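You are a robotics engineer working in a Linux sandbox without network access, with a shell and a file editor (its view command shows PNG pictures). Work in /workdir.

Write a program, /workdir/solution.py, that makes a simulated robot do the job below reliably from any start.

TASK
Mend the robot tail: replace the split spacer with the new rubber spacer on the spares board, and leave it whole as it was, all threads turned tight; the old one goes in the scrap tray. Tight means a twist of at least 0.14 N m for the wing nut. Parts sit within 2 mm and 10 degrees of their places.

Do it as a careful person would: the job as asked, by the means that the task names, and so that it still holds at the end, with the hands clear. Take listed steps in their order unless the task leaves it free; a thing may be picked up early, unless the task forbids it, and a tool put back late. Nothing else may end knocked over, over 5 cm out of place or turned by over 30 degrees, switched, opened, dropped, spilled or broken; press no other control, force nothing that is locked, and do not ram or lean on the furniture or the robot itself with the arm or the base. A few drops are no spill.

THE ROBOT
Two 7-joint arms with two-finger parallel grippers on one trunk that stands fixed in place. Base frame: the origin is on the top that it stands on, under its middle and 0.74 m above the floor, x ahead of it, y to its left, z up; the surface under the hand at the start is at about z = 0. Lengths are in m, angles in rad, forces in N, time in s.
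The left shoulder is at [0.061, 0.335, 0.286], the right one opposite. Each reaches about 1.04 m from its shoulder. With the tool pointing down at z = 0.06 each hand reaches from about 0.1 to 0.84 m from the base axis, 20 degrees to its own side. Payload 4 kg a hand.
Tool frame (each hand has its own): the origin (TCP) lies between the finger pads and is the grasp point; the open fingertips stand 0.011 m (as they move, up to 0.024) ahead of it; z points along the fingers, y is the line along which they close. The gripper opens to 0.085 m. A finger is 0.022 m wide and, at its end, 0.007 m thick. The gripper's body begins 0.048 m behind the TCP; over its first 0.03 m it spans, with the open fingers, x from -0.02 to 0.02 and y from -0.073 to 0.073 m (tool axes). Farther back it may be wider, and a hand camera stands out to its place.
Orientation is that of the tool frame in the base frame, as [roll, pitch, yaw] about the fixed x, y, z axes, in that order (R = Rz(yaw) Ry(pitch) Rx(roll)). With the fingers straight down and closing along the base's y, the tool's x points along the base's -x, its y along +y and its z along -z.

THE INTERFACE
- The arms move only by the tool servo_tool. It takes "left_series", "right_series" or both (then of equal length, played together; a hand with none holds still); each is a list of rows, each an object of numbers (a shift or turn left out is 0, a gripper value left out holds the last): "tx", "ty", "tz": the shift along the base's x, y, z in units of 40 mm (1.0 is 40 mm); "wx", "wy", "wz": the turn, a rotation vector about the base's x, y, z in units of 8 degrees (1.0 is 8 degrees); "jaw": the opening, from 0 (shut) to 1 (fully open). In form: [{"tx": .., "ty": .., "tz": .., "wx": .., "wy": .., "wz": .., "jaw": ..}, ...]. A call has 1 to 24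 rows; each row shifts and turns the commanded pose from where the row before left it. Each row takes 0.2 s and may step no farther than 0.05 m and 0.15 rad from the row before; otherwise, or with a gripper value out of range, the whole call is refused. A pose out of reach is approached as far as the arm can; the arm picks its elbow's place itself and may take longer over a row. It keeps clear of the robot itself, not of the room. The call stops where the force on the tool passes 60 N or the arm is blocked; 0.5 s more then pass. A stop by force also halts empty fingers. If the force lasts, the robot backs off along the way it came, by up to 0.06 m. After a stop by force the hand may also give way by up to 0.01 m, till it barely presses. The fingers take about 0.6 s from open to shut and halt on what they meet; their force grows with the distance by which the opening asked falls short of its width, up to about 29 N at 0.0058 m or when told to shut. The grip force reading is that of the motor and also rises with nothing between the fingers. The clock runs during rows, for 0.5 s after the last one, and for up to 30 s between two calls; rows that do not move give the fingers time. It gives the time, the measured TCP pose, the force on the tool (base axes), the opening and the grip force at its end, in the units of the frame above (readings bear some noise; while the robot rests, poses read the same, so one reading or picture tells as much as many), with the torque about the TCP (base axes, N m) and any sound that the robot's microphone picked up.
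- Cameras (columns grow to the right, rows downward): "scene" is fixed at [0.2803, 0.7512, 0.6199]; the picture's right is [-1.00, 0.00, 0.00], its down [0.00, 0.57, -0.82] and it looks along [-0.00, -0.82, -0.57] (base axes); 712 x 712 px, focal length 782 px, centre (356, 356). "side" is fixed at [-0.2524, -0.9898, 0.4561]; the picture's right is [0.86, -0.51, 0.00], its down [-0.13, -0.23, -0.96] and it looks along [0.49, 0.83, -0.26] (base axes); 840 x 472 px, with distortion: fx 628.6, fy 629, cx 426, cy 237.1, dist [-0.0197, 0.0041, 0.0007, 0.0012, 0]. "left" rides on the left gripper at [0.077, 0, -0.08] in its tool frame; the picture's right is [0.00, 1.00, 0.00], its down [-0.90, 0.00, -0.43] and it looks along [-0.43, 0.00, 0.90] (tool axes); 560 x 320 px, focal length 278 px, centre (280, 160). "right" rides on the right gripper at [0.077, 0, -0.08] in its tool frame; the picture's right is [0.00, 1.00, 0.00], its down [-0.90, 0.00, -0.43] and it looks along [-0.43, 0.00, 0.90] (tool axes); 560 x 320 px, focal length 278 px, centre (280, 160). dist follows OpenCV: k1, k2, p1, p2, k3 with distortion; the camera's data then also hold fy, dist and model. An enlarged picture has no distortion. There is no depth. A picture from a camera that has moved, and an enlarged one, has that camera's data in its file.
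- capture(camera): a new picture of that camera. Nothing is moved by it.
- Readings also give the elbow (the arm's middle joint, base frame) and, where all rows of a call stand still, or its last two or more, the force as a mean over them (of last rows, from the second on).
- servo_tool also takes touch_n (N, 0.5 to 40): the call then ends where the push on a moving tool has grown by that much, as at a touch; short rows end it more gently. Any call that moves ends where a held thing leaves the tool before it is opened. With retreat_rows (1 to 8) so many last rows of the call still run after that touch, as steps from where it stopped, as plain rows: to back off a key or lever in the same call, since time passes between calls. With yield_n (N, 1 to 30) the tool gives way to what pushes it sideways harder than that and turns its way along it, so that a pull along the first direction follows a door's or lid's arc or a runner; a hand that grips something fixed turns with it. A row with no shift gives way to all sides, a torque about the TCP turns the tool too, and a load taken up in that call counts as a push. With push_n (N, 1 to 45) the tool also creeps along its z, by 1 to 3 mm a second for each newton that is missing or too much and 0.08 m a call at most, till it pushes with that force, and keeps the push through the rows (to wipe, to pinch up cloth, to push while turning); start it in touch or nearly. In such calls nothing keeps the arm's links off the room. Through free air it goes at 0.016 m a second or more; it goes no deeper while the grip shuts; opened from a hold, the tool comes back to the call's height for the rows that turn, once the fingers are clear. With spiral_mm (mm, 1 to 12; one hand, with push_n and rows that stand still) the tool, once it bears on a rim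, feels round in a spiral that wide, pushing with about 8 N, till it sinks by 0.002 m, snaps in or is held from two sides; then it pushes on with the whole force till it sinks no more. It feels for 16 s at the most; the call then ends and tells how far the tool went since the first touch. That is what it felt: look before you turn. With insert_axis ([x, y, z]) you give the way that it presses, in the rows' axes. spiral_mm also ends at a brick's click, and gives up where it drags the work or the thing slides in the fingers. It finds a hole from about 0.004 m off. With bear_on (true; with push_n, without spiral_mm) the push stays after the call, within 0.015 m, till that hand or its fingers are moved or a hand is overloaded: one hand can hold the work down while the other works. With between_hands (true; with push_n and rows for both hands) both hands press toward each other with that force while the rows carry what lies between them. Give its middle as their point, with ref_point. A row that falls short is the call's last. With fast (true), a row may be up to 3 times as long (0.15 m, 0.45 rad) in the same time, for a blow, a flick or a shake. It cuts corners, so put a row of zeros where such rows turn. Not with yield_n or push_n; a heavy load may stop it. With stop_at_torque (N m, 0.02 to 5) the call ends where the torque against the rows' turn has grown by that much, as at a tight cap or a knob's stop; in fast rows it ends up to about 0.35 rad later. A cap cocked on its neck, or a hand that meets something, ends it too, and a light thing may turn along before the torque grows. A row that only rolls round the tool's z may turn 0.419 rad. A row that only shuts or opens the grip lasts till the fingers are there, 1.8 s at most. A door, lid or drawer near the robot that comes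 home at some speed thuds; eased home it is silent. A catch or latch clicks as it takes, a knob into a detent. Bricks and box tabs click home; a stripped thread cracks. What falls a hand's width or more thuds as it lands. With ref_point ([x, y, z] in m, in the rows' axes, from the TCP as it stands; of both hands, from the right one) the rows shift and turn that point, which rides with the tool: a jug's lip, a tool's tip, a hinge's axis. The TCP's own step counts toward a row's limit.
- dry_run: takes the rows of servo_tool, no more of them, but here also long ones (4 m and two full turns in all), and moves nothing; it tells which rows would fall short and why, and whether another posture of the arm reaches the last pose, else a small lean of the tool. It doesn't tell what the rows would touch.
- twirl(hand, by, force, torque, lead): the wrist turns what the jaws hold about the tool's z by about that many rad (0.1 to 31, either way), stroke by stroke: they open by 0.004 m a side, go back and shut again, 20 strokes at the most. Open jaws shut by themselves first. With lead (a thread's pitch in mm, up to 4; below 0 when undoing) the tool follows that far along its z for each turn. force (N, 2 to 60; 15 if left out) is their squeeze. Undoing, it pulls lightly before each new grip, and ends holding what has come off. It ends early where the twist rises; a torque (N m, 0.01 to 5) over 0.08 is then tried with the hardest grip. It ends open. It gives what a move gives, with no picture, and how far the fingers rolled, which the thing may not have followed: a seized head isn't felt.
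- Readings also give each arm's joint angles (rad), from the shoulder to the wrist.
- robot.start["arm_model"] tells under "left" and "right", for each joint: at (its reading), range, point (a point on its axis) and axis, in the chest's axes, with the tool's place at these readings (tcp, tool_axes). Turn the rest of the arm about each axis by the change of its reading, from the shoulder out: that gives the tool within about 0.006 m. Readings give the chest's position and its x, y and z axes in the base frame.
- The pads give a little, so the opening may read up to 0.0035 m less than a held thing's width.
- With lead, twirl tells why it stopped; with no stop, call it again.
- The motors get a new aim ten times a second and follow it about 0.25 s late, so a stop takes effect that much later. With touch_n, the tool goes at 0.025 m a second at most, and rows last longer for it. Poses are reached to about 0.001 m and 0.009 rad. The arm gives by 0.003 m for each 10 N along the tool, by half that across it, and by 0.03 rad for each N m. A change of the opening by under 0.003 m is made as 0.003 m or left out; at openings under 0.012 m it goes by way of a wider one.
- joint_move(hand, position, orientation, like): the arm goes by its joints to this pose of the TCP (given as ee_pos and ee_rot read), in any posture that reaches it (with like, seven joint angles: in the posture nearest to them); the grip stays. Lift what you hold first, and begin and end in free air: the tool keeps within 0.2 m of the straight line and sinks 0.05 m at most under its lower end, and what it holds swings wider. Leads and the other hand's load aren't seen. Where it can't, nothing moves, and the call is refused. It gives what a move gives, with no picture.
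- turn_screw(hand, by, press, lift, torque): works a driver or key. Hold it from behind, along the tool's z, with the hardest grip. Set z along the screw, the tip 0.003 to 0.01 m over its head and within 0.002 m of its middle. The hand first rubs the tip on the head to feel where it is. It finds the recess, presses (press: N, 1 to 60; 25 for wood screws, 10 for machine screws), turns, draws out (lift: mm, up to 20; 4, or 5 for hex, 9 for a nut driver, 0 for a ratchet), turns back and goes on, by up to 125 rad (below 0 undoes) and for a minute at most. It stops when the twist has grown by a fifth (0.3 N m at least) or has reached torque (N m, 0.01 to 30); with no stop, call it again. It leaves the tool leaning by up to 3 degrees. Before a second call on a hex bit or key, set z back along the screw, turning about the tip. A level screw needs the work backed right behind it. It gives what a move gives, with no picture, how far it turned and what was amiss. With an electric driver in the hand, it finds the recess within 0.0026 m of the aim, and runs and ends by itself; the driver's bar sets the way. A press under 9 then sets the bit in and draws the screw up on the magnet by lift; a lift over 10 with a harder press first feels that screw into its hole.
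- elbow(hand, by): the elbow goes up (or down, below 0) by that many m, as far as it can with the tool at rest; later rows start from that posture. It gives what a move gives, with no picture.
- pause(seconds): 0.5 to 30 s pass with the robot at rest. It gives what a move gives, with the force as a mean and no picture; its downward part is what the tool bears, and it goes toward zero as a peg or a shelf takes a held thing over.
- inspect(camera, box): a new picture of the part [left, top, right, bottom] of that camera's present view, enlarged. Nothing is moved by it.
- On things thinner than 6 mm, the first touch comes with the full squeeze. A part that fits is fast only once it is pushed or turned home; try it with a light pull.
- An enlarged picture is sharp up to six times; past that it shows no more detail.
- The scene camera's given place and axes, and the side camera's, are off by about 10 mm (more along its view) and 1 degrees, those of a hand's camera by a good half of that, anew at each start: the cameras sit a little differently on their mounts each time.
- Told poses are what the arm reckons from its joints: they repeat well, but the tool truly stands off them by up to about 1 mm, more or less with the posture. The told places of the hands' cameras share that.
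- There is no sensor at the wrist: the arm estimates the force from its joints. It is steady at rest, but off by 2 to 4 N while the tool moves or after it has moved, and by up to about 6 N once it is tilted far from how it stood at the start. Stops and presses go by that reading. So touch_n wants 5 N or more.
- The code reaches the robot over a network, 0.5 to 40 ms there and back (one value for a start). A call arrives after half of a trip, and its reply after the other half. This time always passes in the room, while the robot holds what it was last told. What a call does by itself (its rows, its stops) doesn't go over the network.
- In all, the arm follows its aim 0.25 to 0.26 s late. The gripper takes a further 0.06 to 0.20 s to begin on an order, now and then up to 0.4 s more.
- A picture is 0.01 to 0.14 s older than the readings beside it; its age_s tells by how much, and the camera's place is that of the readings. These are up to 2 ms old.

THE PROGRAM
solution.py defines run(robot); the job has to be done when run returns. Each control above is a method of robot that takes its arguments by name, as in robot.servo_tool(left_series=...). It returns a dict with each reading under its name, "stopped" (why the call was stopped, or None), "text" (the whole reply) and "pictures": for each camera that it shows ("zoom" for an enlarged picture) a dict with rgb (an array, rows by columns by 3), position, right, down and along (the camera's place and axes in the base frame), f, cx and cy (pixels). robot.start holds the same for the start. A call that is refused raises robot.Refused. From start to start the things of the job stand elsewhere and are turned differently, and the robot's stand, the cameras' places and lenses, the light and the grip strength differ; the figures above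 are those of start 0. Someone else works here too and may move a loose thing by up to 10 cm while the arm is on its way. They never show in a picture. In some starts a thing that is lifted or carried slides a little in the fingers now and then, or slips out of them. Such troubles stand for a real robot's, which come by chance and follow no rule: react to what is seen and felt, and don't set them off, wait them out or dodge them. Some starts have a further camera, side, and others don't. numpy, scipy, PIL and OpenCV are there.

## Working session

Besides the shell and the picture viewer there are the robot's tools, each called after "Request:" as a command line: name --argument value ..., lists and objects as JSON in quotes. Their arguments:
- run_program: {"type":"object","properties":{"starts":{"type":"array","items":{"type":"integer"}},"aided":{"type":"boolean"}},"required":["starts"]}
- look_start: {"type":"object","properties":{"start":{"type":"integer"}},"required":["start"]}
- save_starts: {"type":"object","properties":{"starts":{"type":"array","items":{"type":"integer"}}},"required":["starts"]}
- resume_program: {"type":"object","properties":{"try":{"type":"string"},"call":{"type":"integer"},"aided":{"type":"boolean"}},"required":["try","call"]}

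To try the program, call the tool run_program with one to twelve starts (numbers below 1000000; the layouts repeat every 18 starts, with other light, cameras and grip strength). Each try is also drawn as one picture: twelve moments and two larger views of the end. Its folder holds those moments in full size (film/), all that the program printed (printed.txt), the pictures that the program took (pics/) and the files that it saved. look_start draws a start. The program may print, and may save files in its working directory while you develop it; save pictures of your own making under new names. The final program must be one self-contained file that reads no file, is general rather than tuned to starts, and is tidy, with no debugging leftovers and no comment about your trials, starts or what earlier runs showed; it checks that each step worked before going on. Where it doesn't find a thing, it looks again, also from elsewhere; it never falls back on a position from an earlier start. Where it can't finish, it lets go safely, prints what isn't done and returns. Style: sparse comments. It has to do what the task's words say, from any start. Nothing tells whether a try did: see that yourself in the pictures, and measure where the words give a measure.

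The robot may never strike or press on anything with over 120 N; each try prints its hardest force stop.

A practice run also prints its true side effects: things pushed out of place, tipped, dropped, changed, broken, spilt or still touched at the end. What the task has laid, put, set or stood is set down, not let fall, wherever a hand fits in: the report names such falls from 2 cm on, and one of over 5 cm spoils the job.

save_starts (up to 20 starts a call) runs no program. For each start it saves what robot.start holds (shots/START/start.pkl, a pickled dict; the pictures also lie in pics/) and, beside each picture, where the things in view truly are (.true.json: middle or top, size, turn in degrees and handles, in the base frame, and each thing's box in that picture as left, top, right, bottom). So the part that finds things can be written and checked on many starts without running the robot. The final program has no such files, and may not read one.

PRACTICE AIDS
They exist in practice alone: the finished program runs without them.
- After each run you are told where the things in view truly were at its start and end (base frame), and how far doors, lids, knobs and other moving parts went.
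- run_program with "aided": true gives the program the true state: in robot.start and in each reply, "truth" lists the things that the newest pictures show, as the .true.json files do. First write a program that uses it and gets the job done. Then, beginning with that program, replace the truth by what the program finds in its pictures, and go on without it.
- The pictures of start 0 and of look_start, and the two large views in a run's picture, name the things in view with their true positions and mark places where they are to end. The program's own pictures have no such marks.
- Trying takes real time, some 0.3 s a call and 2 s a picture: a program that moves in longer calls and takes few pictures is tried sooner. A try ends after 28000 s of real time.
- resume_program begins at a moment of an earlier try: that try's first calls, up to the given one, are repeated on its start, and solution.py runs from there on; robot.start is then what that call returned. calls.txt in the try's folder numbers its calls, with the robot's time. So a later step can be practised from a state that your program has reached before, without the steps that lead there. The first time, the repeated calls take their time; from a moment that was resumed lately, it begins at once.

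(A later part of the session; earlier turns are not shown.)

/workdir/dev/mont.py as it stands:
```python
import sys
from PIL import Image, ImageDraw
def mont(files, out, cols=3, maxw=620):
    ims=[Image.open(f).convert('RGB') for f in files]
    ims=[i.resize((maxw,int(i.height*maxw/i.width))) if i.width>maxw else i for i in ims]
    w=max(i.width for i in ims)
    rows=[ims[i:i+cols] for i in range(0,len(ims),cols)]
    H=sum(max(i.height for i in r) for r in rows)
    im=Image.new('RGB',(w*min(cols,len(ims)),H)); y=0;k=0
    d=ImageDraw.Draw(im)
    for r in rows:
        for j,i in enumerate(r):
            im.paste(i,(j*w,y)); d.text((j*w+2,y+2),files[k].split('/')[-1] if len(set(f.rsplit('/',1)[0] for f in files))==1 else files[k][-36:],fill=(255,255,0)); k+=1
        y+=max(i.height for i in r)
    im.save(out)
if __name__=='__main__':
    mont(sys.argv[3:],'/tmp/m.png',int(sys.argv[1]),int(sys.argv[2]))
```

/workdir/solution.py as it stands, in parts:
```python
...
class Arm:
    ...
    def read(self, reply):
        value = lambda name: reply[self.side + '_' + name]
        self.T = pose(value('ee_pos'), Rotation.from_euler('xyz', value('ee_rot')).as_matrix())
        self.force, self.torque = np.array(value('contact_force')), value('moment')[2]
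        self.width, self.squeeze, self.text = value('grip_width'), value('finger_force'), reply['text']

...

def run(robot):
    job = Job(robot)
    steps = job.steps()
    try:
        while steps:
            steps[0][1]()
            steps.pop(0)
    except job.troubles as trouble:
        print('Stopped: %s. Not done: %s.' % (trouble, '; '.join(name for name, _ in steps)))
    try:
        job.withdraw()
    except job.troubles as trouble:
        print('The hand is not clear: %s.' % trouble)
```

Request:
run_program --starts '[6012,6013,6014,6015,6016,6017,6018,6019,6020,6021,6022,6023]' --aided false

```text
start 6012: the program ran to its end; ended at 909 s after 605 calls; force stops 0; side effects: none; picture: runs/028_start6012/film.png
truly, at the start (base frame, m): tail stand middle [0.342, -0.006, 0.088], turned -72.0 degrees; tail segment middle [0.345, -0.012, 0.036], turned -72.0 degrees; rubber spacer middle [0.342, -0.006, 0.049], turned -72.0 degrees; tail segment middle [0.345, -0.012, 0.062], turned -72.0 degrees; rubber spacer middle [0.342, -0.006, 0.075], turned -72.0 degrees; tail segment middle [0.345, -0.012, 0.088], turned -72.0 degrees; rubber spacer middle [0.309, 0.318, 0.011], turned 131.0 degrees; tail segment middle [0.345, -0.012, 0.113], turned -72.0 degrees; rubber spacer middle [0.342, -0.006, 0.126], turned -72.0 degrees; tail segment middle [0.345, -0.012, 0.139], turned -72.0 degrees; wing nut middle [0.342, -0.006, 0.157], turned -72.0 degrees; tail tip middle [0.342, -0.006, 0.184], turned -72.0 degrees; split spacer middle [0.342, -0.006, 0.101], turned -72.0 degrees; scrap tray top [0.34, -0.218, 0.004], turned -103.0 degrees; tail leaflet middle [0.545, 0.079, 0.133], turned -86.0 degrees; spares board middle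 [0.36, 0.278, 0.004], turned -95.0 degrees
truly, at the end (base frame, m): tail stand middle [0.342, -0.012, 0.088], turned -79.0 degrees; tail segment middle [0.343, -0.019, 0.036], turned -79.0 degrees; rubber spacer middle [0.342, -0.013, 0.049], turned -79.0 degrees; tail segment middle [0.343, -0.019, 0.062], turned -79.0 degrees; rubber spacer middle [0.342, -0.013, 0.075], turned -80.0 degrees; tail segment middle [0.343, -0.019, 0.088], turned -80.0 degrees; rubber spacer middle [0.343, -0.012, 0.101], turned 114.0 degrees; tail segment middle [0.343, -0.019, 0.114], turned -79.0 degrees; rubber spacer middle [0.342, -0.013, 0.127], turned -79.0 degrees; tail segment middle [0.343, -0.019, 0.14], turned -80.0 degrees; wing nut middle [0.342, -0.012, 0.155], turned 139.0 degrees; tail tip middle [0.342, -0.012, 0.183], turned -51.0 degrees; split spacer middle [0.34, -0.218, 0.009], turned -43.0 degrees; scrap tray top [0.34, -0.219, 0.004], turned -103.0 degrees; tail leaflet middle [0.545, 0.079, 0.133], turned -86.0 degrees; scrap tray middle [0.34, -0.219, 0.015], turned -103.0 degrees

start 6013: the program ran to its end; ended at 909 s after 608 calls; force stops 0; side effects: none; picture: runs/028_start6013/film.png
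truly, at the start (base frame, m): tail stand middle [0.211, -0.051, 0.088], turned -71.0 degrees; tail segment middle [0.213, -0.058, 0.036], turned -71.0 degrees; rubber spacer middle [0.211, -0.051, 0.049], turned -71.0 degrees; tail segment middle [0.213, -0.058, 0.062], turned -71.0 degrees; rubber spacer middle [0.211, -0.051, 0.075], turned -71.0 degrees; tail segment middle [0.213, -0.058, 0.088], turned -71.0 degrees; rubber spacer middle [0.213, 0.305, 0.013], turned -55.0 degrees; tail segment middle [0.213, -0.058, 0.113], turned -71.0 degrees; rubber spacer middle [0.211, -0.051, 0.126], turned -71.0 degrees; tail segment middle [0.213, -0.058, 0.139], turned -71.0 degrees; wing nut middle [0.211, -0.051, 0.157], turned -71.0 degrees; tail tip middle [0.211, -0.051, 0.184], turned -71.0 degrees; split spacer middle [0.211, -0.051, 0.101], turned -71.0 degrees; tail leaflet middle [0.451, 0.009, 0.133], turned -85.0 degrees; scrap tray middle [0.233, -0.218, 0.015], turned -70.0 degrees
truly, at the end (base frame, m): tail stand middle [0.21, -0.052, 0.088], turned -76.0 degrees; tail segment middle [0.211, -0.058, 0.036], turned -76.0 degrees; rubber spacer middle [0.21, -0.052, 0.049], turned -76.0 degrees; tail segment middle [0.211, -0.058, 0.062], turned -76.0 degrees; rubber spacer middle [0.21, -0.052, 0.075], turned -76.0 degrees; tail segment middle [0.211, -0.058, 0.088], turned -76.0 degrees; rubber spacer middle [0.21, -0.052, 0.101], turned -132.0 degrees; tail segment middle [0.211, -0.058, 0.114], turned -76.0 degrees; rubber spacer middle [0.21, -0.052, 0.127], turned -62.0 degrees; tail segment middle [0.211, -0.058, 0.14], turned -76.0 degrees; wing nut middle [0.21, -0.052, 0.155], turned 110.0 degrees; tail tip middle [0.21, -0.051, 0.183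], turned -63.0 degrees; split spacer middle [0.233, -0.219, 0.009], turned 19.0 degrees; scrap tray top [0.233, -0.218, 0.004], turned -70.0 degrees; tail leaflet middle [0.451, 0.009, 0.133], turned -85.0 degrees; scrap tray middle [0.233, -0.218, 0.015], turned -70.0 degrees

start 6014: the program ran to its end; ended at 1000 s after 676 calls; force stops 0; side effects: none; picture: runs/028_start6014/film.png
truly, at the start (base frame, m): tail stand middle [0.174, -0.026, 0.088], turned -115.0 degrees; tail segment middle [0.171, -0.032, 0.036], turned -115.0 degrees; rubber spacer middle [0.174, -0.026, 0.049], turned -115.0 degrees; tail segment middle [0.171, -0.032, 0.062], turned -115.0 degrees; rubber spacer middle [0.174, -0.026, 0.075], turned -115.0 degrees; tail segment middle [0.171, -0.032, 0.088], turned -115.0 degrees; rubber spacer middle [0.214, 0.223, 0.013], turned 104.0 degrees; tail segment middle [0.171, -0.032, 0.113], turned -115.0 degrees; rubber spacer middle [0.174, -0.026, 0.126], turned -115.0 degrees; tail segment middle [0.172, -0.032, 0.139], turned -115.0 degrees; wing nut middle [0.174, -0.026, 0.157], turned -115.0 degrees; tail tip middle [0.174, -0.026, 0.184], turned -115.0 degrees; split spacer middle [0.174, -0.026, 0.101], turned -115.0 degrees; scrap tray top [0.239, -0.222, 0.004], turned -104.0 degrees; tail leaflet middle [0.442, 0.02, 0.133], turned -96.0 degrees; spares board middle [0.188, 0.191, 0.004], turned -82.0 degrees
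truly, at the end (base frame, m): tail stand middle [0.175, -0.027, 0.088], turned -119.0 degrees; tail segment middle [0.172, -0.032, 0.036], turned -119.0 degrees; rubber spacer middle [0.175, -0.027, 0.049], turned -119.0 degrees; tail segment middle [0.172, -0.032, 0.062], turned -119.0 degrees; rubber spacer middle [0.175, -0.027, 0.075], turned -119.0 degrees; tail segment middle [0.172, -0.032, 0.088], turned -119.0 degrees; rubber spacer middle [0.176, -0.027, 0.101], turned 30.0 degrees; tail segment middle [0.172, -0.033, 0.114], turned -119.0 degrees; rubber spacer middle [0.175, -0.027, 0.127], turned -165.0 degrees; tail segment middle [0.172, -0.033, 0.14], turned -120.0 degrees; wing nut middle [0.175, -0.027, 0.155], turned 110.0 degrees; tail tip middle [0.175, -0.027, 0.183], turned -136.0 degrees; split spacer middle [0.239, -0.223, 0.009], turned -59.0 degrees; scrap tray top [0.239, -0.222, 0.004], turned -104.0 degrees; tail leaflet middle [0.442, 0.02, 0.133], turned -96.0 degrees; scrap tray middle [0.239, -0.222, 0.015], turned -104.0 degrees

start 6015: the program ran to its end; ended at 924 s after 637 calls; force stops 0; side effects: none; picture: runs/028_start6015/film.png
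truly, at the start (base frame, m): tail stand middle [0.213, -0.012, 0.088], turned -54.0 degrees; tail segment middle [0.217, -0.018, 0.036], turned -54.0 degrees; rubber spacer middle [0.213, -0.012, 0.049], turned -54.0 degrees; tail segment middle [0.217, -0.018, 0.062], turned -54.0 degrees; rubber spacer middle [0.213, -0.012, 0.075], turned -54.0 degrees; tail segment middle [0.217, -0.018, 0.088], turned -54.0 degrees; rubber spacer middle [0.254, 0.266, 0.01], turned -6.0 degrees; tail segment middle [0.217, -0.018, 0.113], turned -54.0 degrees; rubber spacer middle [0.213, -0.012, 0.126], turned -54.0 degrees; tail segment middle [0.217, -0.018, 0.139], turned -54.0 degrees; wing nut middle [0.213, -0.012, 0.157], turned -54.0 degrees; tail tip middle [0.213, -0.012, 0.184], turned -54.0 degrees; split spacer middle [0.213, -0.012, 0.101], turned -54.0 degrees; scrap tray top [0.253, -0.201, 0.004], turned -108.0 degrees; tail leaflet middle [0.501, 0.092, 0.133], turned -96.0 degrees; scrap tray middle [0.253, -0.201, 0.015], turned -108.0 degrees
truly, at the end (base frame, m): tail stand middle [0.214, -0.013, 0.088], turned -54.0 degrees; tail segment middle [0.218, -0.018, 0.036], turned -54.0 degrees; rubber spacer middle [0.214, -0.013, 0.049], turned -54.0 degrees; tail segment middle [0.218, -0.018, 0.062], turned -54.0 degrees; rubber spacer middle [0.214, -0.013, 0.075], turned -54.0 degrees; tail segment middle [0.218, -0.018, 0.088], turned -54.0 degrees; rubber spacer middle [0.213, -0.013, 0.101], turned -43.0 degrees; tail segment middle [0.218, -0.018, 0.114], turned -55.0 degrees; rubber spacer middle [0.214, -0.013, 0.127], turned -70.0 degrees; tail segment middle [0.218, -0.018, 0.14], turned -55.0 degrees; wing nut middle [0.214, -0.013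, 0.155], turned 127.0 degrees; tail tip middle [0.214, -0.013, 0.183], turned -85.0 degrees; split spacer middle [0.253, -0.201, 0.009], turned -3.0 degrees; scrap tray middle [0.253, -0.201, 0.015], turned -108.0 degrees; tail leaflet middle [0.501, 0.092, 0.133], turned -96.0 degrees

start 6016: the program ran to its end; ended at 878 s after 596 calls; force stops 0; side effects: none; picture: runs/028_start6016/film.png
truly, at the start (base frame, m): tail stand middle [0.205, -0.075, 0.088], turned 180.0 degrees; tail segment middle [0.198, -0.075, 0.036], turned 180.0 degrees; rubber spacer middle [0.205, -0.075, 0.049], turned 180.0 degrees; tail segment middle [0.198, -0.075, 0.062], turned 180.0 degrees; rubber spacer middle [0.205, -0.075, 0.075], turned 180.0 degrees; tail segment middle [0.198, -0.075, 0.088], turned 180.0 degrees; rubber spacer middle [0.208, 0.138, 0.013], turned 30.0 degrees; tail segment middle [0.198, -0.075, 0.113], turned 180.0 degrees; rubber spacer middle [0.205, -0.075, 0.126], turned 180.0 degrees; tail segment middle [0.198, -0.075, 0.139], turned 180.0 degrees; wing nut middle [0.205, -0.075, 0.157], turned 180.0 degrees; tail tip middle [0.205, -0.075, 0.184], turned 180.0 degrees; split spacer middle [0.205, -0.075, 0.101], turned 180.0 degrees; scrap tray top [0.214, -0.354, 0.004], turned -114.0 degrees; tail leaflet middle [0.434, -0.121, 0.133], turned -93.0 degrees; scrap tray middle [0.214, -0.354, 0.015], turned -114.0 degrees
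truly, at the end (base frame, m): tail stand middle [0.203, -0.077, 0.088], turned 176.0 degrees; tail segment middle [0.197, -0.076, 0.036], turned 176.0 degrees; rubber spacer middle [0.204, -0.077, 0.049], turned 176.0 degrees; tail segment middle [0.197, -0.076, 0.062], turned 176.0 degrees; rubber spacer middle [0.204, -0.077, 0.075], turned 176.0 degrees; tail segment middle [0.197, -0.076, 0.088], turned 176.0 degrees; rubber spacer middle [0.203, -0.077, 0.101], turned -4.0 degrees; tail segment middle [0.197, -0.076, 0.114], turned 176.0 degrees; rubber spacer middle [0.203, -0.077, 0.127], turned 175.0 degrees; tail segment middle [0.197, -0.076, 0.14], turned 175.0 degrees; wing nut middle [0.203, -0.077, 0.155], turned 118.0 degrees; tail tip middle [0.203, -0.077, 0.183], turned 175.0 degrees; split spacer middle [0.215, -0.354, 0.009], turned -174.0 degrees; scrap tray top [0.214, -0.355, 0.004], turned -114.0 degrees; tail leaflet middle [0.434, -0.121, 0.133], turned -93.0 degrees; spares board middle [0.255, 0.163, 0.004], turned -84.0 degrees

start 6017: the program ran to its end; ended at 1180 s after 959 calls; force stops 0; side effects: none; picture: runs/028_start6017/film.png
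truly, at the start (base frame, m): tail stand middle [0.27, -0.021, 0.088], turned -114.0 degrees; tail segment middle [0.267, -0.027, 0.036], turned -114.0 degrees; tail segment middle [0.267, -0.027, 0.062], turned -114.0 degrees; rubber spacer middle [0.27, -0.021, 0.075], turned -114.0 degrees; tail segment middle [0.267, -0.027, 0.088], turned -114.0 degrees; rubber spacer middle [0.337, 0.286, 0.013], turned 116.0 degrees; tail segment middle [0.267, -0.027, 0.113], turned -114.0 degrees; rubber spacer middle [0.27, -0.021, 0.126], turned -114.0 degrees; tail segment middle [0.268, -0.027, 0.139], turned -114.0 degrees; wing nut middle [0.27, -0.021, 0.157], turned -114.0 degrees; tail tip middle [0.27, -0.021, 0.184], turned -114.0 degrees; split spacer middle [0.27, -0.021, 0.101], turned -114.0 degrees; scrap tray top [0.27, -0.215, 0.004], turned -97.0 degrees; tail leaflet middle [0.494, -0.015, 0.133], turned -87.0 degrees; spares board middle [0.296, 0.276, 0.004], turned -73.0 degrees; scrap tray middle [0.27, -0.215, 0.015], turned -97.0 degrees
truly, at the end (base frame, m): tail stand middle [0.269, -0.018, 0.088], turned -112.0 degrees; tail segment middle [0.267, -0.025, 0.036], turned -112.0 degrees; tail segment middle [0.267, -0.025, 0.062], turned -112.0 degrees; rubber spacer middle [0.269, -0.019, 0.075], turned -112.0 degrees; tail segment middle [0.267, -0.025, 0.088], turned -112.0 degrees; rubber spacer middle [0.337, 0.286, 0.013], turned 116.0 degrees; tail segment middle [0.267, -0.025, 0.113], turned -112.0 degrees; rubber spacer middle [0.269, -0.019, 0.126], turned -112.0 degrees; tail segment middle [0.266, -0.024, 0.139], turned -112.0 degrees; wing nut middle [0.269, -0.018, 0.163], turned -16.0 degrees; tail tip middle [0.144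, 0.027, 0.017], turned -122.0 degrees; split spacer middle [0.269, -0.019, 0.101], turned -112.0 degrees; scrap tray top [0.27, -0.215, 0.004], turned -97.0 degrees; tail leaflet middle [0.494, -0.015, 0.133], turned -87.0 degrees; scrap tray middle [0.27, -0.215, 0.015], turned -97.0 degrees; spares board middle [0.296, 0.276, 0.004], turned -73.0 degrees
Stopped: the fingers missed the top segment. Not done: take off the top segment; take off the top spacer; take off the second segment; put the split spacer in the scrap tray; fit the new spacer; fit the second segment; fit the top spacer; fit the top segment; fit the wing nut; tighten the wing nut; fit the tip.

start 6018: the program ran to its end; ended at 913 s after 612 calls; force stops 0; side effects: none; picture: runs/028_start6018/film.png
truly, at the start (base frame, m): tail stand middle [0.283, -0.132, 0.088], turned -84.0 degrees; tail segment middle [0.284, -0.138, 0.036], turned -84.0 degrees; rubber spacer middle [0.283, -0.132, 0.049], turned -84.0 degrees; tail segment middle [0.284, -0.138, 0.062], turned -84.0 degrees; rubber spacer middle [0.283, -0.132, 0.075], turned -84.0 degrees; tail segment middle [0.284, -0.138, 0.088], turned -84.0 degrees; rubber spacer middle [0.324, 0.198, 0.013], turned 162.0 degrees; tail segment middle [0.284, -0.138, 0.113], turned -84.0 degrees; rubber spacer middle [0.283, -0.132, 0.126], turned -84.0 degrees; tail segment middle [0.284, -0.138, 0.139], turned -84.0 degrees; wing nut middle [0.283, -0.132, 0.157], turned -84.0 degrees; tail tip middle [0.283, -0.132, 0.184], turned -84.0 degrees; split spacer middle [0.283, -0.132, 0.101], turned -84.0 degrees; scrap tray top [0.294, -0.354, 0.004], turned -107.0 degrees; tail leaflet middle [0.481, -0.105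, 0.133], turned -86.0 degrees; scrap tray middle [0.294, -0.354, 0.015], turned -107.0 degrees
truly, at the end (base frame, m): tail stand middle [0.282, -0.132, 0.088], turned -89.0 degrees; tail segment middle [0.283, -0.138, 0.036], turned -89.0 degrees; rubber spacer middle [0.282, -0.131, 0.049], turned -89.0 degrees; tail segment middle [0.283, -0.138, 0.062], turned -89.0 degrees; rubber spacer middle [0.282, -0.132, 0.075], turned -89.0 degrees; tail segment middle [0.282, -0.138, 0.088], turned -89.0 degrees; rubber spacer middle [0.282, -0.132, 0.101], turned 147.0 degrees; tail segment middle [0.283, -0.138, 0.114], turned -87.0 degrees; rubber spacer middle [0.282, -0.132, 0.127], turned -120.0 degrees; tail segment middle [0.283, -0.139, 0.14], turned -90.0 degrees; wing nut middle [0.282, -0.132, 0.155], turned 116.0 degrees; tail tip middle [0.282, -0.132, 0.183], turned -61.0 degrees; split spacer middle [0.295, -0.355, 0.009], turned -78.0 degrees; scrap tray top [0.295, -0.355, 0.004], turned -107.0 degrees; tail leaflet middle [0.481, -0.105, 0.133], turned -86.0 degrees; scrap tray middle [0.295, -0.355, 0.015], turned -107.0 degrees

start 6019: the program ran to its end; ended at 998 s after 676 calls; force stops 0; side effects: none; picture: runs/028_start6019/film.png
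truly, at the start (base frame, m): tail stand middle [0.422, 0.074, 0.088], turned -119.0 degrees; tail segment middle [0.419, 0.069, 0.036], turned -119.0 degrees; tail segment middle [0.419, 0.069, 0.062], turned -119.0 degrees; tail segment middle [0.419, 0.069, 0.088], turned -119.0 degrees; rubber spacer middle [0.364, 0.232, 0.012], turned 27.0 degrees; tail segment middle [0.419, 0.069, 0.113], turned -119.0 degrees; rubber spacer middle [0.422, 0.074, 0.126], turned -119.0 degrees; tail segment middle [0.419, 0.069, 0.139], turned -119.0 degrees; wing nut middle [0.422, 0.074, 0.157], turned -119.0 degrees; tail tip middle [0.422, 0.074, 0.184], turned -119.0 degrees; split spacer middle [0.422, 0.074, 0.101], turned -119.0 degrees; scrap tray top [0.374, -0.276, 0.004], turned -112.0 degrees; tail leaflet middle [0.627, -0.04, 0.133], turned -90.0 degrees; scrap tray middle [0.374, -0.276, 0.015], turned -112.0 degrees; spares board middle [0.418, 0.234, 0.004], turned -78.0 degrees
truly, at the end (base frame, m): tail stand middle [0.421, 0.072, 0.088], turned -129.0 degrees; tail segment middle [0.417, 0.067, 0.036], turned -129.0 degrees; tail segment middle [0.417, 0.067, 0.062], turned -129.0 degrees; tail segment middle [0.417, 0.067, 0.088], turned -129.0 degrees; rubber spacer middle [0.421, 0.072, 0.101], turned -17.0 degrees; tail segment middle [0.417, 0.067, 0.114], turned -129.0 degrees; rubber spacer middle [0.421, 0.072, 0.127], turned -125.0 degrees; tail segment middle [0.417, 0.067, 0.14], turned -129.0 degrees; wing nut middle [0.421, 0.072, 0.155], turned -130.0 degrees; tail tip middle [0.421, 0.072, 0.183], turned -101.0 degrees; split spacer middle [0.374, -0.276, 0.009], turned -96.0 degrees; scrap tray top [0.374, -0.276, 0.004], turned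 -112.0 degrees; tail leaflet middle [0.627, -0.04, 0.133], turned -90.0 degrees; spares board middle [0.418, 0.234, 0.004], turned -78.0 degrees

start 6020: the program ran to its end; ended at 900 s after 608 calls; force stops 0; side effects: none; picture: runs/028_start6020/film.png
truly, at the start (base frame, m): tail stand middle [0.213, -0.139, 0.088], turned -113.0 degrees; tail segment middle [0.21, -0.145, 0.036], turned -113.0 degrees; rubber spacer middle [0.213, -0.139, 0.049], turned -113.0 degrees; tail segment middle [0.21, -0.145, 0.062], turned -113.0 degrees; rubber spacer middle [0.213, -0.139, 0.075], turned -113.0 degrees; tail segment middle [0.21, -0.145, 0.088], turned -113.0 degrees; rubber spacer middle [0.358, 0.27, 0.013], turned 41.0 degrees; tail segment middle [0.21, -0.145, 0.113], turned -113.0 degrees; rubber spacer middle [0.213, -0.139, 0.126], turned -113.0 degrees; tail segment middle [0.21, -0.145, 0.139], turned -113.0 degrees; wing nut middle [0.213, -0.139, 0.157], turned -113.0 degrees; tail tip middle [0.213, -0.139, 0.184], turned -113.0 degrees; split spacer middle [0.213, -0.139, 0.101], turned -113.0 degrees; scrap tray top [0.361, -0.22, 0.004], turned -114.0 degrees; tail leaflet middle [0.596, -0.031, 0.133], turned -83.0 degrees; scrap tray middle [0.361, -0.22, 0.015], turned -114.0 degrees
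truly, at the end (base frame, m): tail stand middle [0.213, -0.139, 0.088], turned -113.0 degrees; tail segment middle [0.21, -0.145, 0.036], turned -113.0 degrees; rubber spacer middle [0.213, -0.139, 0.049], turned -113.0 degrees; tail segment middle [0.21, -0.145, 0.062], turned -113.0 degrees; rubber spacer middle [0.213, -0.139, 0.075], turned -113.0 degrees; tail segment middle [0.21, -0.145, 0.088], turned -113.0 degrees; rubber spacer middle [0.213, -0.139, 0.101], turned -28.0 degrees; tail segment middle [0.21, -0.145, 0.114], turned -113.0 degrees; rubber spacer middle [0.213, -0.139, 0.127], turned -143.0 degrees; tail segment middle [0.21, -0.145, 0.14], turned -114.0 degrees; wing nut middle [0.213, -0.139, 0.155], turned 112.0 degrees; tail tip middle [0.213, -0.139, 0.183], turned -145.0 degrees; split spacer middle [0.362, -0.22, 0.009], turned -69.0 degrees; scrap tray top [0.361, -0.22, 0.004], turned -114.0 degrees; scrap tray middle [0.361, -0.22, 0.015], turned -114.0 degrees

start 6021: the program ran to its end; ended at 955 s after 641 calls; force stops 0; side effects: none; picture: runs/028_start6021/film.png
truly, at the start (base frame, m): tail stand middle [0.402, -0.01, 0.088], turned -106.0 degrees; tail segment middle [0.4, -0.017, 0.036], turned -106.0 degrees; rubber spacer middle [0.402, -0.01, 0.049], turned -106.0 degrees; tail segment middle [0.4, -0.017, 0.062], turned -106.0 degrees; rubber spacer middle [0.402, -0.01, 0.075], turned -106.0 degrees; tail segment middle [0.4, -0.017, 0.088], turned -106.0 degrees; rubber spacer middle [0.357, 0.238, 0.013], turned -18.0 degrees; tail segment middle [0.4, -0.017, 0.113], turned -106.0 degrees; rubber spacer middle [0.402, -0.01, 0.126], turned -106.0 degrees; tail segment middle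 [0.401, -0.017, 0.139], turned -106.0 degrees; wing nut middle [0.402, -0.01, 0.157], turned -106.0 degrees; tail tip middle [0.402, -0.01, 0.184], turned -106.0 degrees; split spacer middle [0.402, -0.01, 0.101], turned -106.0 degrees; scrap tray top [0.343, -0.249, 0.004], turned -94.0 degrees; tail leaflet middle [0.584, 0.033, 0.133], turned -89.0 degrees; scrap tray middle [0.343, -0.249, 0.015], turned -94.0 degrees
truly, at the end (base frame, m): tail stand middle [0.402, -0.013, 0.088], turned -114.0 degrees; tail segment middle [0.399, -0.019, 0.036], turned -115.0 degrees; rubber spacer middle [0.402, -0.014, 0.049], turned -115.0 degrees; tail segment middle [0.399, -0.019, 0.062], turned -115.0 degrees; rubber spacer middle [0.402, -0.014, 0.075], turned -115.0 degrees; tail segment middle [0.399, -0.02, 0.088], turned -115.0 degrees; rubber spacer middle [0.402, -0.014, 0.101], turned -11.0 degrees; tail segment middle [0.399, -0.019, 0.114], turned -114.0 degrees; rubber spacer middle [0.402, -0.014, 0.127], turned -85.0 degrees; tail segment middle [0.399, -0.02, 0.14], turned -115.0 degrees; wing nut middle [0.402, -0.013, 0.155], turned 124.0 degrees; tail tip middle [0.402, -0.013, 0.183], turned -102.0 degrees; split spacer middle [0.344, -0.249, 0.009], turned -79.0 degrees; scrap tray top [0.343, -0.25, 0.004], turned -94.0 degrees; tail leaflet middle [0.584, 0.033, 0.133], turned -89.0 degrees; scrap tray middle [0.343, -0.25, 0.015], turned -94.0 degrees

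start 6022: the program ran to its end; ended at 1017 s after 696 calls; force stops 0; side effects: none; picture: runs/028_start6022/film.png
truly, at the start (base frame, m): tail stand middle [0.358, -0.045, 0.088], turned -9.0 degrees; tail segment middle [0.365, -0.046, 0.036], turned -9.0 degrees; rubber spacer middle [0.358, -0.045, 0.049], turned -9.0 degrees; tail segment middle [0.365, -0.046, 0.062], turned -9.0 degrees; rubber spacer middle [0.358, -0.045, 0.075], turned -9.0 degrees; tail segment middle [0.365, -0.046, 0.088], turned -9.0 degrees; rubber spacer middle [0.392, 0.264, 0.012], turned 129.0 degrees; tail segment middle [0.365, -0.046, 0.113], turned -9.0 degrees; rubber spacer middle [0.358, -0.045, 0.126], turned -9.0 degrees; tail segment middle [0.365, -0.045, 0.139], turned -9.0 degrees; wing nut middle [0.358, -0.045, 0.157], turned -9.0 degrees; tail tip middle [0.358, -0.045, 0.184], turned -9.0 degrees; split spacer middle [0.358, -0.045, 0.101], turned -9.0 degrees; scrap tray top [0.357, -0.261, 0.004], turned -109.0 degrees; tail leaflet middle [0.569, -0.005, 0.133], turned -86.0 degrees; scrap tray middle [0.357, -0.261, 0.015], turned -109.0 degrees
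truly, at the end (base frame, m): tail stand middle [0.357, -0.044, 0.088], turned -14.0 degrees; tail segment middle [0.363, -0.046, 0.036], turned -14.0 degrees; rubber spacer middle [0.357, -0.044, 0.049], turned -14.0 degrees; tail segment middle [0.363, -0.046, 0.062], turned -14.0 degrees; rubber spacer middle [0.357, -0.044, 0.075], turned -14.0 degrees; tail segment middle [0.363, -0.046, 0.088], turned -14.0 degrees; rubber spacer middle [0.356, -0.044, 0.101], turned 149.0 degrees; tail segment middle [0.363, -0.046, 0.114], turned -14.0 degrees; rubber spacer middle [0.357, -0.045, 0.127], turned 30.0 degrees; tail segment middle [0.363, -0.046, 0.14], turned -15.0 degrees; wing nut middle [0.357, -0.044, 0.155], turned 120.0 degrees; tail tip middle [0.357, -0.044, 0.183], turned -1.0 degrees; split spacer middle [0.357, -0.261, 0.009], turned 25.0 degrees; scrap tray top [0.356, -0.261, 0.004], turned -109.0 degrees; tail leaflet middle [0.569, -0.005, 0.133], turned -86.0 degrees; scrap tray middle [0.356, -0.261, 0.015], turned -109.0 degrees

start 6023: the program ran to its end; ended at 969 s after 629 calls; force stops 0; side effects: none; picture: runs/028_start6023/film.png
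truly, at the start (base frame, m): tail stand middle [0.292, 0.117, 0.088], turned -93.0 degrees; tail segment middle [0.291, 0.111, 0.036], turned -93.0 degrees; tail segment middle [0.291, 0.111, 0.062], turned -93.0 degrees; rubber spacer middle [0.292, 0.117, 0.075], turned -93.0 degrees; tail segment middle [0.291, 0.111, 0.088], turned -93.0 degrees; rubber spacer middle [0.349, 0.316, 0.011], turned 60.0 degrees; tail segment middle [0.291, 0.111, 0.113], turned -93.0 degrees; rubber spacer middle [0.292, 0.117, 0.126], turned -93.0 degrees; tail segment middle [0.291, 0.111, 0.139], turned -93.0 degrees; wing nut middle [0.292, 0.117, 0.157], turned -93.0 degrees; tail tip middle [0.292, 0.117, 0.184], turned -93.0 degrees; split spacer middle [0.292, 0.117, 0.101], turned -93.0 degrees; scrap tray top [0.319, -0.117, 0.004], turned -125.0 degrees; tail leaflet middle [0.515, 0.029, 0.133], turned -86.0 degrees; scrap tray middle [0.319, -0.117, 0.015], turned -125.0 degrees; spares board middle [0.291, 0.273, 0.004], turned -104.0 degrees
truly, at the end (base frame, m): tail stand middle [0.29, 0.118, 0.088], turned -98.0 degrees; tail segment middle [0.29, 0.112, 0.036], turned -98.0 degrees; tail segment middle [0.29, 0.112, 0.062], turned -98.0 degrees; rubber spacer middle [0.291, 0.118, 0.075], turned -97.0 degrees; tail segment middle [0.29, 0.112, 0.088], turned -97.0 degrees; rubber spacer middle [0.291, 0.118, 0.101], turned -22.0 degrees; tail segment middle [0.29, 0.111, 0.114], turned -97.0 degrees; rubber spacer middle [0.291, 0.118, 0.127], turned -30.0 degrees; tail segment middle [0.29, 0.112, 0.14], turned -98.0 degrees; wing nut middle [0.29, 0.118, 0.155], turned 139.0 degrees; tail tip middle [0.29, 0.118, 0.183], turned -53.0 degrees; split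 spacer middle [0.319, -0.117, 0.009], turned -95.0 degrees; scrap tray top [0.319, -0.117, 0.004], turned -125.0 degrees; tail leaflet middle [0.515, 0.029, 0.133], turned -86.0 degrees; spares board middle [0.291, 0.273, 0.004], turned -104.0 degrees; scrap tray middle [0.319, -0.117, 0.015], turned -125.0 degrees
```

View /workdir/runs/028_start6017/film.png

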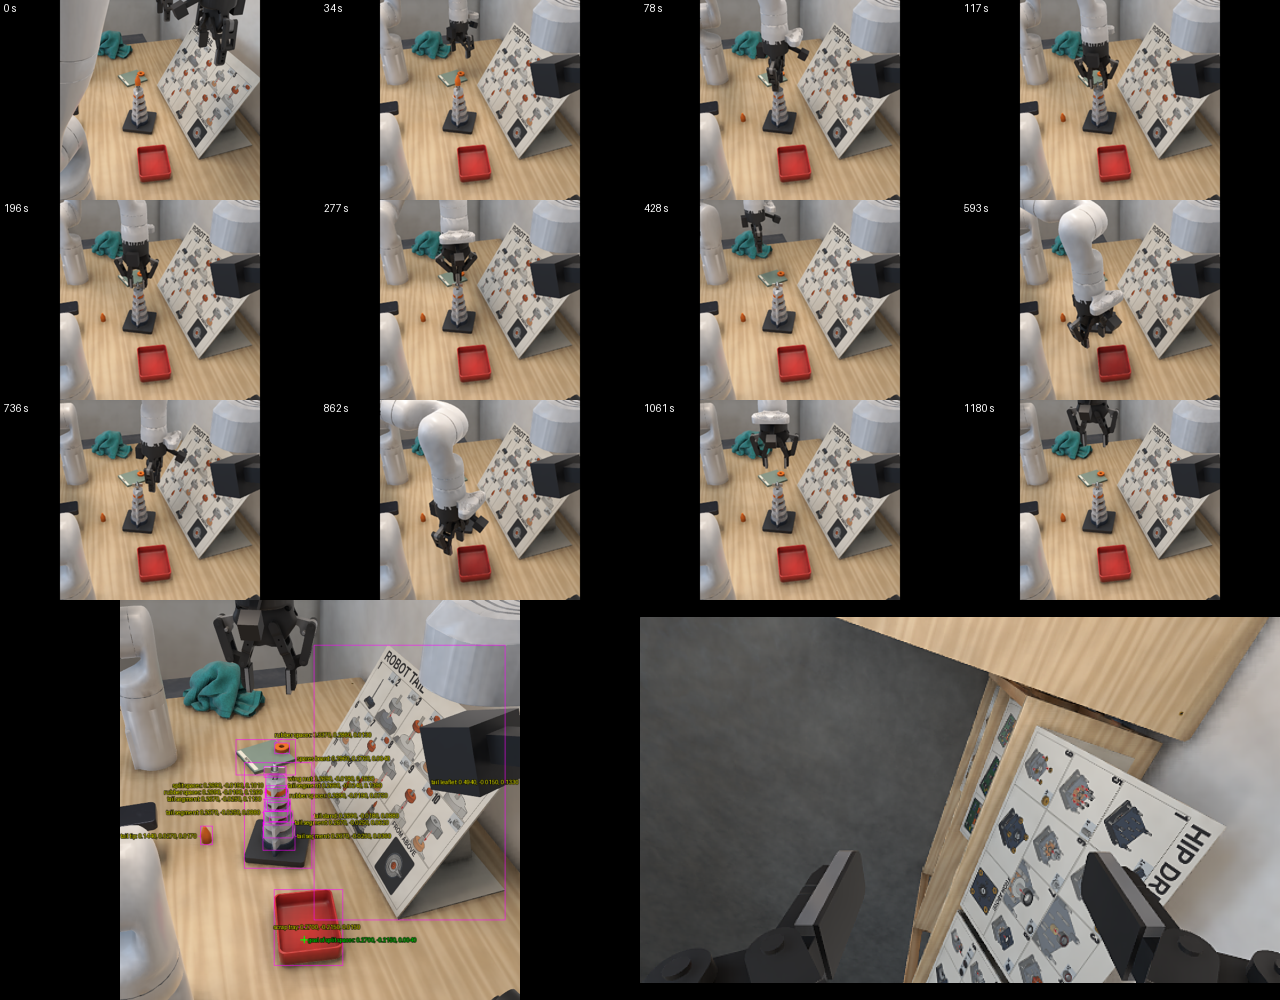

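```bash
cd /workdir/runs/028_start6017; ls; ls pics | wc -l; grep -v dry_run calls.txt | sed -n 1,30p | cut -c1-220; wc -l calls.txt
```

```text
calls.txt
film
film.png
pics
printed.txt
solution.py
292
1 1.4 s servo_tool
2 4.5 s servo_tool
3 6.0 s servo_tool
4 9.2 s joint_move
5 10.1 s servo_tool
6 11.0 s servo_tool
7 11.0 s capture
8 12.0 s servo_tool
9 14.3 s servo_tool
10 14.3 s capture
11 16.6 s servo_tool
12 18.0 s servo_tool
13 18.0 s inspect
14 19.5 s servo_tool
15 19.5 s inspect
16 22.7 s servo_tool
17 22.7 s inspect
18 25.9 s servo_tool
19 26.0 s inspect
20 27.4 s servo_tool
21 27.4 s inspect
23 30.2 s servo_tool
24 32.7 s servo_tool
25 32.8 s inspect
27 36.1 s servo_tool
28 39.2 s servo_tool
29 40.5 s servo_tool
30 40.6 s inspect
31 41.6 s servo_tool
32 44.3 s servo_tool
959 calls.txt
```

```bash
cd /workdir/runs/028_start6017; ls pics/*.png | sed 's/pics\///' | tr '\n' ' '; echo; grep -E "inspect|capture|pause|joint" calls.txt | tr '\n' ';' | cut -c1-4000
```

```text
000_left.png 000_right.png 000_scene.png 000_side.png 008_left.png 012_left.png 016_zoom.png 018_zoom.png 021_zoom.png 023_zoom.png 025_zoom.png 030_zoom.png 037_zoom.png 054_left.png 057_zoom.png 064_zoom.png 070_zoom.png 1001_zoom.png 1002_zoom.png 1007_zoom.png 185_zoom.png 202_left.png 205_zoom.png 220_left.png 225_zoom.png 228_zoom.png 233_zoom.png 238_left.png 241_left.png 245_zoom.png 248_zoom.png 252_zoom.png 272_zoom.png 277_left.png 282_left.png 287_zoom.png 290_zoom.png 294_zoom.png 297_zoom.png 300_zoom.png 305_left.png 308_left.png 312_zoom.png 317_zoom.png 323_zoom.png 328_zoom.png 331_zoom.png 337_zoom.png 342_zoom.png 347_zoom.png 353_zoom.png 358_zoom.png 363_zoom.png 368_zoom.png 374_zoom.png 379_zoom.png 386_left.png 391_zoom.png 395_left.png 399_zoom.png 403_left.png 407_zoom.png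 412_left.png 419_zoom.png 424_left.png 429_zoom.png 432_zoom.png 436_zoom.png 439_zoom.png 442_zoom.png 446_left.png 449_left.png 454_zoom.png 457_zoom.png 462_zoom.png 466_zoom.png 470_zoom.png 475_zoom.png 480_zoom.png 485_zoom.png 488_zoom.png 493_zoom.png 499_zoom.png 504_zoom.png 509_zoom.png 514_zoom.png 520_zoom.png 525_zoom.png 530_zoom.png 535_zoom.png 542_left.png 547_zoom.png 550_zoom.png 554_left.png 557_left.png 561_zoom.png 565_left.png 570_left.png 576_zoom.png 579_zoom.png 582_zoom.png 586_left.png 591_zoom.png 595_left.png 599_zoom.png 603_zoom.png 606_zoom.png 611_zoom.png 615_zoom.png 620_zoom.png 804_zoom.png 808_zoom.png 813_zoom.png 818_zoom.png 823_zoom.png 828_zoom.png 836_left.png 840_zoom.png 844_left.png 848_zoom.png 854_zoom.png 859_zoom.png 863_zoom.png 864_zoom.png 869_zoom.png 881_zoom.png 882_zoom.png 887_zoom.png 900_zoom.png 901_zoom.png 906_zoom.png 917_zoom.png 918_zoom.png 924_zoom.png 935_zoom.png 936_zoom.png 941_zoom.png 954_zoom.png 955_zoom.png 960_zoom.png 964_zoom.png 965_zoom.png 970_zoom.png 982_zoom.png 983_zoom.png 988_zoom.png 
4 9.2 s joint_move;7 11.0 s capture;10 14.3 s capture;13 18.0 s inspect;15 19.5 s inspect;17 22.7 s inspect;19 26.0 s inspect;21 27.4 s inspect;25 32.8 s inspect;30 40.6 s inspect;44 57.1 s capture;47 60.1 s inspect;52 66.8 s inspect;57 72.3 s inspect;152 264.1 s inspect;168 284.1 s capture;171 287.0 s inspect;179 298.2 s pause;185 305.5 s capture;189 309.6 s inspect;192 314.4 s inspect;197 320.4 s inspect;201 328.2 s capture;204 330.9 s capture;208 334.9 s inspect;211 341.0 s inspect;214 347.6 s inspect;234 355.8 s inspect;238 363.9 s capture;243 368.5 s capture;248 374.4 s inspect;251 379.9 s inspect;254 386.8 s inspect;257 391.7 s inspect;260 396.6 s inspect;264 405.6 s capture;267 408.5 s capture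;271 414.2 s inspect;276 425.1 s inspect;281 434.6 s inspect;286 441.7 s inspect;289 445.8 s inspect;294 453.6 s inspect;299 462.5 s inspect;304 469.5 s inspect;309 476.4 s inspect;314 484.9 s inspect;319 493.5 s inspect;324 500.7 s inspect;329 508.0 s inspect;334 515.2 s inspect;335 519.7 s pause;341 528.4 s capture;345 532.7 s inspect;349 541.0 s capture;353 546.4 s inspect;357 553.7 s capture;361 558.1 s inspect;365 567.4 s capture;372 573.4 s inspect;377 581.8 s capture;382 585.9 s inspect;385 590.1 s inspect;388 596.4 s inspect;391 600.9 s inspect;394 607.1 s inspect;398 617.2 s capture;401 620.2 s capture;405 626.0 s inspect;408 633.0 s inspect;413 643.3 s inspect;417 650.6 s inspect;421 657.9 s inspect;425 664.3 s inspect;430 674.9 s inspect;435 682.6 s inspect;438 687.2 s inspect;443 695.1 s inspect;448 703.8 s inspect;453 711.1 s inspect;458 718.8 s inspect;463 727.1 s inspect;468 735.7 s inspect;473 743.1 s inspect;478 750.9 s inspect;483 758.7 s inspect;484 763.4 s pause;490 771.9 s capture;494 776.5 s inspect;497 783.3 s inspect;501 792.3 s capture;504 795.0 s capture;508 799.0 s inspect;512 808.1 s capture;517 812.7 s capture;522 818.5 s inspect;525 823.5 s inspect;528 828.6 s inspect;532 837.2 s capture;537 842.4 s inspect;541 850.1 s capture;545 856.0 s inspect;548 862.3 s inspect;551 866.9 s inspect;556 877.6 s inspect;560 884.8 s inspect;565 894.4 s inspect;748 915.3 s inspect;752 921.2 s inspect;757 928.1 s inspect;762 934.4 s inspect;767 940.9 s inspect;772 948.1 s inspect;773 952.0 s pause;779 960.4 s capture;783 965.0 s inspect;787 973.2 s capture;791 978.5 s inspect;797 984.4 s inspect;802 993.1 s inspect;806 995.6 s inspect;807 995.7 s inspect;812 999.1 s inspect;818 1009.4 s pause;823 1016.1 s inspect;824 1016.3 s inspect;829 1019.9 s inspect;837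 1032.3 s pause;842 1039.0 s inspect;843 1039.2 s inspect;848 1042.9 s inspect;854 1053.3 s pause;859 1060.3 s inspect;860 1060.4 s inspect;865 1064.2 s inspect;871 1074.9 s pause;876 1081.9 s inspect;877 1082.0 s inspect;882 1085.7 s inspect;890 1098.1 s pause;895 1105.0 s inspect;896 1105.2 s inspect;901 1108.8 s inspect;905 1110.9 s inspect;906 1111.1 s inspect;911 1114.6 s inspect;917 1125.2 s pause;922 1131.9 s inspect;923 1132.0 s inspect;928 1135.7 s inspect;936 1148.3 s pause;941 1155.2 s inspect;942 1155.4 s inspect;947 1159.0 s inspect;955 1171.4 s pause;
```

```bash
cd /workdir/runs/028_start6017; sed -n 150,182p calls.txt | tr '\n' ';'; cd pics; python3 /workdir/dev/mont.py 3 1680 070_zoom.png 185_zoom.png 202_left.png 205_zoom.png 220_left.png 225_zoom.png 848_zoom.png 854_zoom.png 859_zoom.png 863_zoom.png 864_zoom.png 869_zoom.png
```

```text
150 262.8 s dry_run;151 264.1 s servo_tool;152 264.1 s inspect;153 265.1 s servo_tool;154 268.5 s servo_tool;155 269.4 s servo_tool;156 270.3 s servo_tool;157 271.3 s servo_tool;158 272.6 s servo_tool;159 274.2 s servo_tool;160 276.0 s servo_tool;161 277.2 s servo_tool;162 278.8 s servo_tool;163 279.7 s servo_tool;164 279.8 s dry_run;165 280.8 s servo_tool;166 282.7 s servo_tool;167 284.0 s servo_tool;168 284.1 s capture;169 285.1 s servo_tool;170 287.0 s servo_tool;171 287.0 s inspect;172 287.2 s dry_run;173 288.1 s servo_tool;174 291.7 s servo_tool;175 292.8 s servo_tool;176 294.1 s servo_tool;177 295.2 s servo_tool;178 296.7 s servo_tool;179 298.2 s pause;180 299.2 s servo_tool;181 302.1 s servo_tool;182 302.2 s dry_run;
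```

View /tmp/m.png

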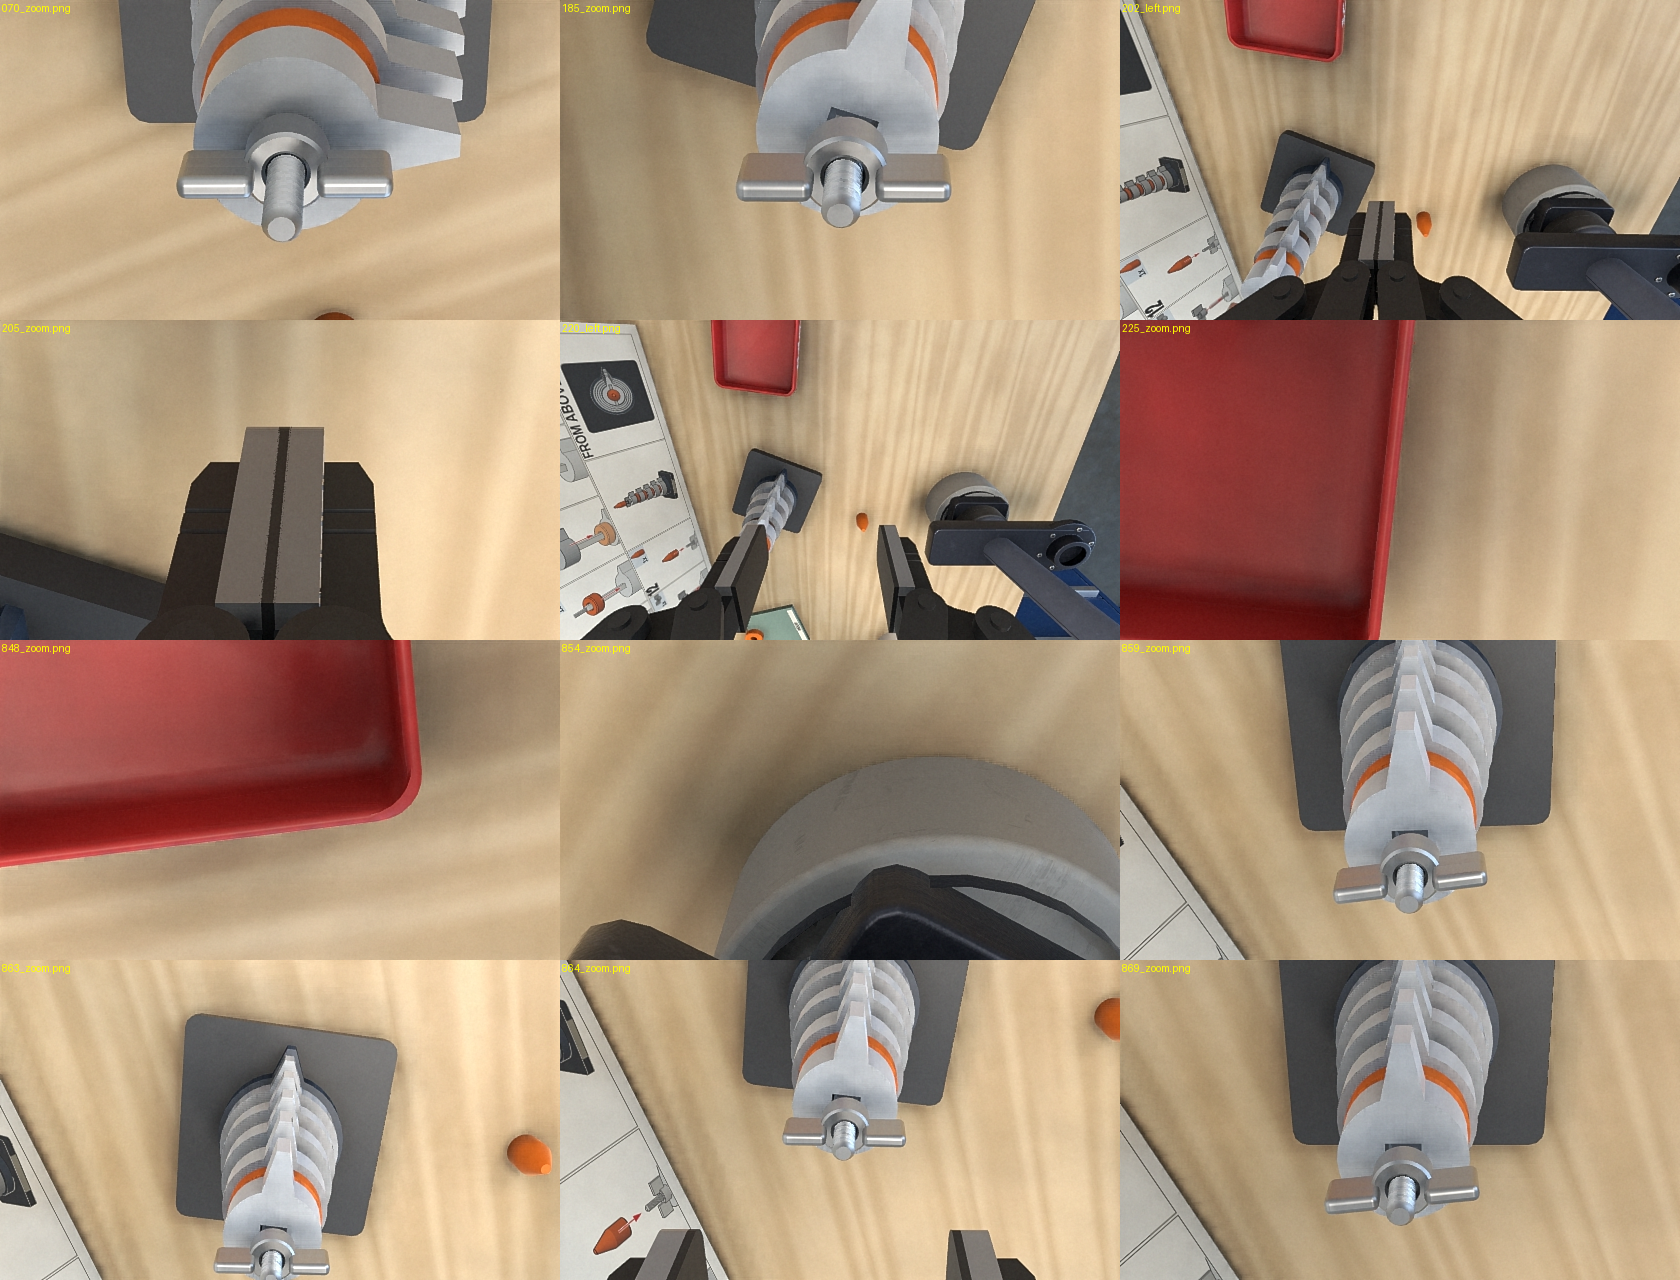

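```bash
cd /workdir; python3 - <<'E'
src=open('dev/final_028.py').read()
src=src[:src.index('def run(robot):')]
src+='''
def run(robot):
    out=open('out.txt','w')
    def show(tag,r):
        out.write(tag+': '+' | '.join(l for l in r['text'].split('\\n') if not l.startswith(('right_','chest','left_joint','left_elbow')))+' STOPPED=%s\\n'%r.get('stopped')); out.flush()
    show('start',robot.start)
    robot.inspect(camera='left',box=[190,150,370,253])
    r=robot.servo_tool(left_series=[{'tz':0.0625}]+[{'tz':0.125}]*6+[{'tz':0.0625},{'tz':0.02}],touch_n=8); show('up',r)
    robot.inspect(camera='left',box=[140,140,420,300])
    r=robot.servo_tool(left_series=[{'tz':0.125}]*2); show('up2',r)
    robot.inspect(camera='left',box=[140,140,420,300])
    r=robot.pause(seconds=1); show('pause',r)
'''
open('solution.py','w').write(src)
E
```

```text
(no output)
```

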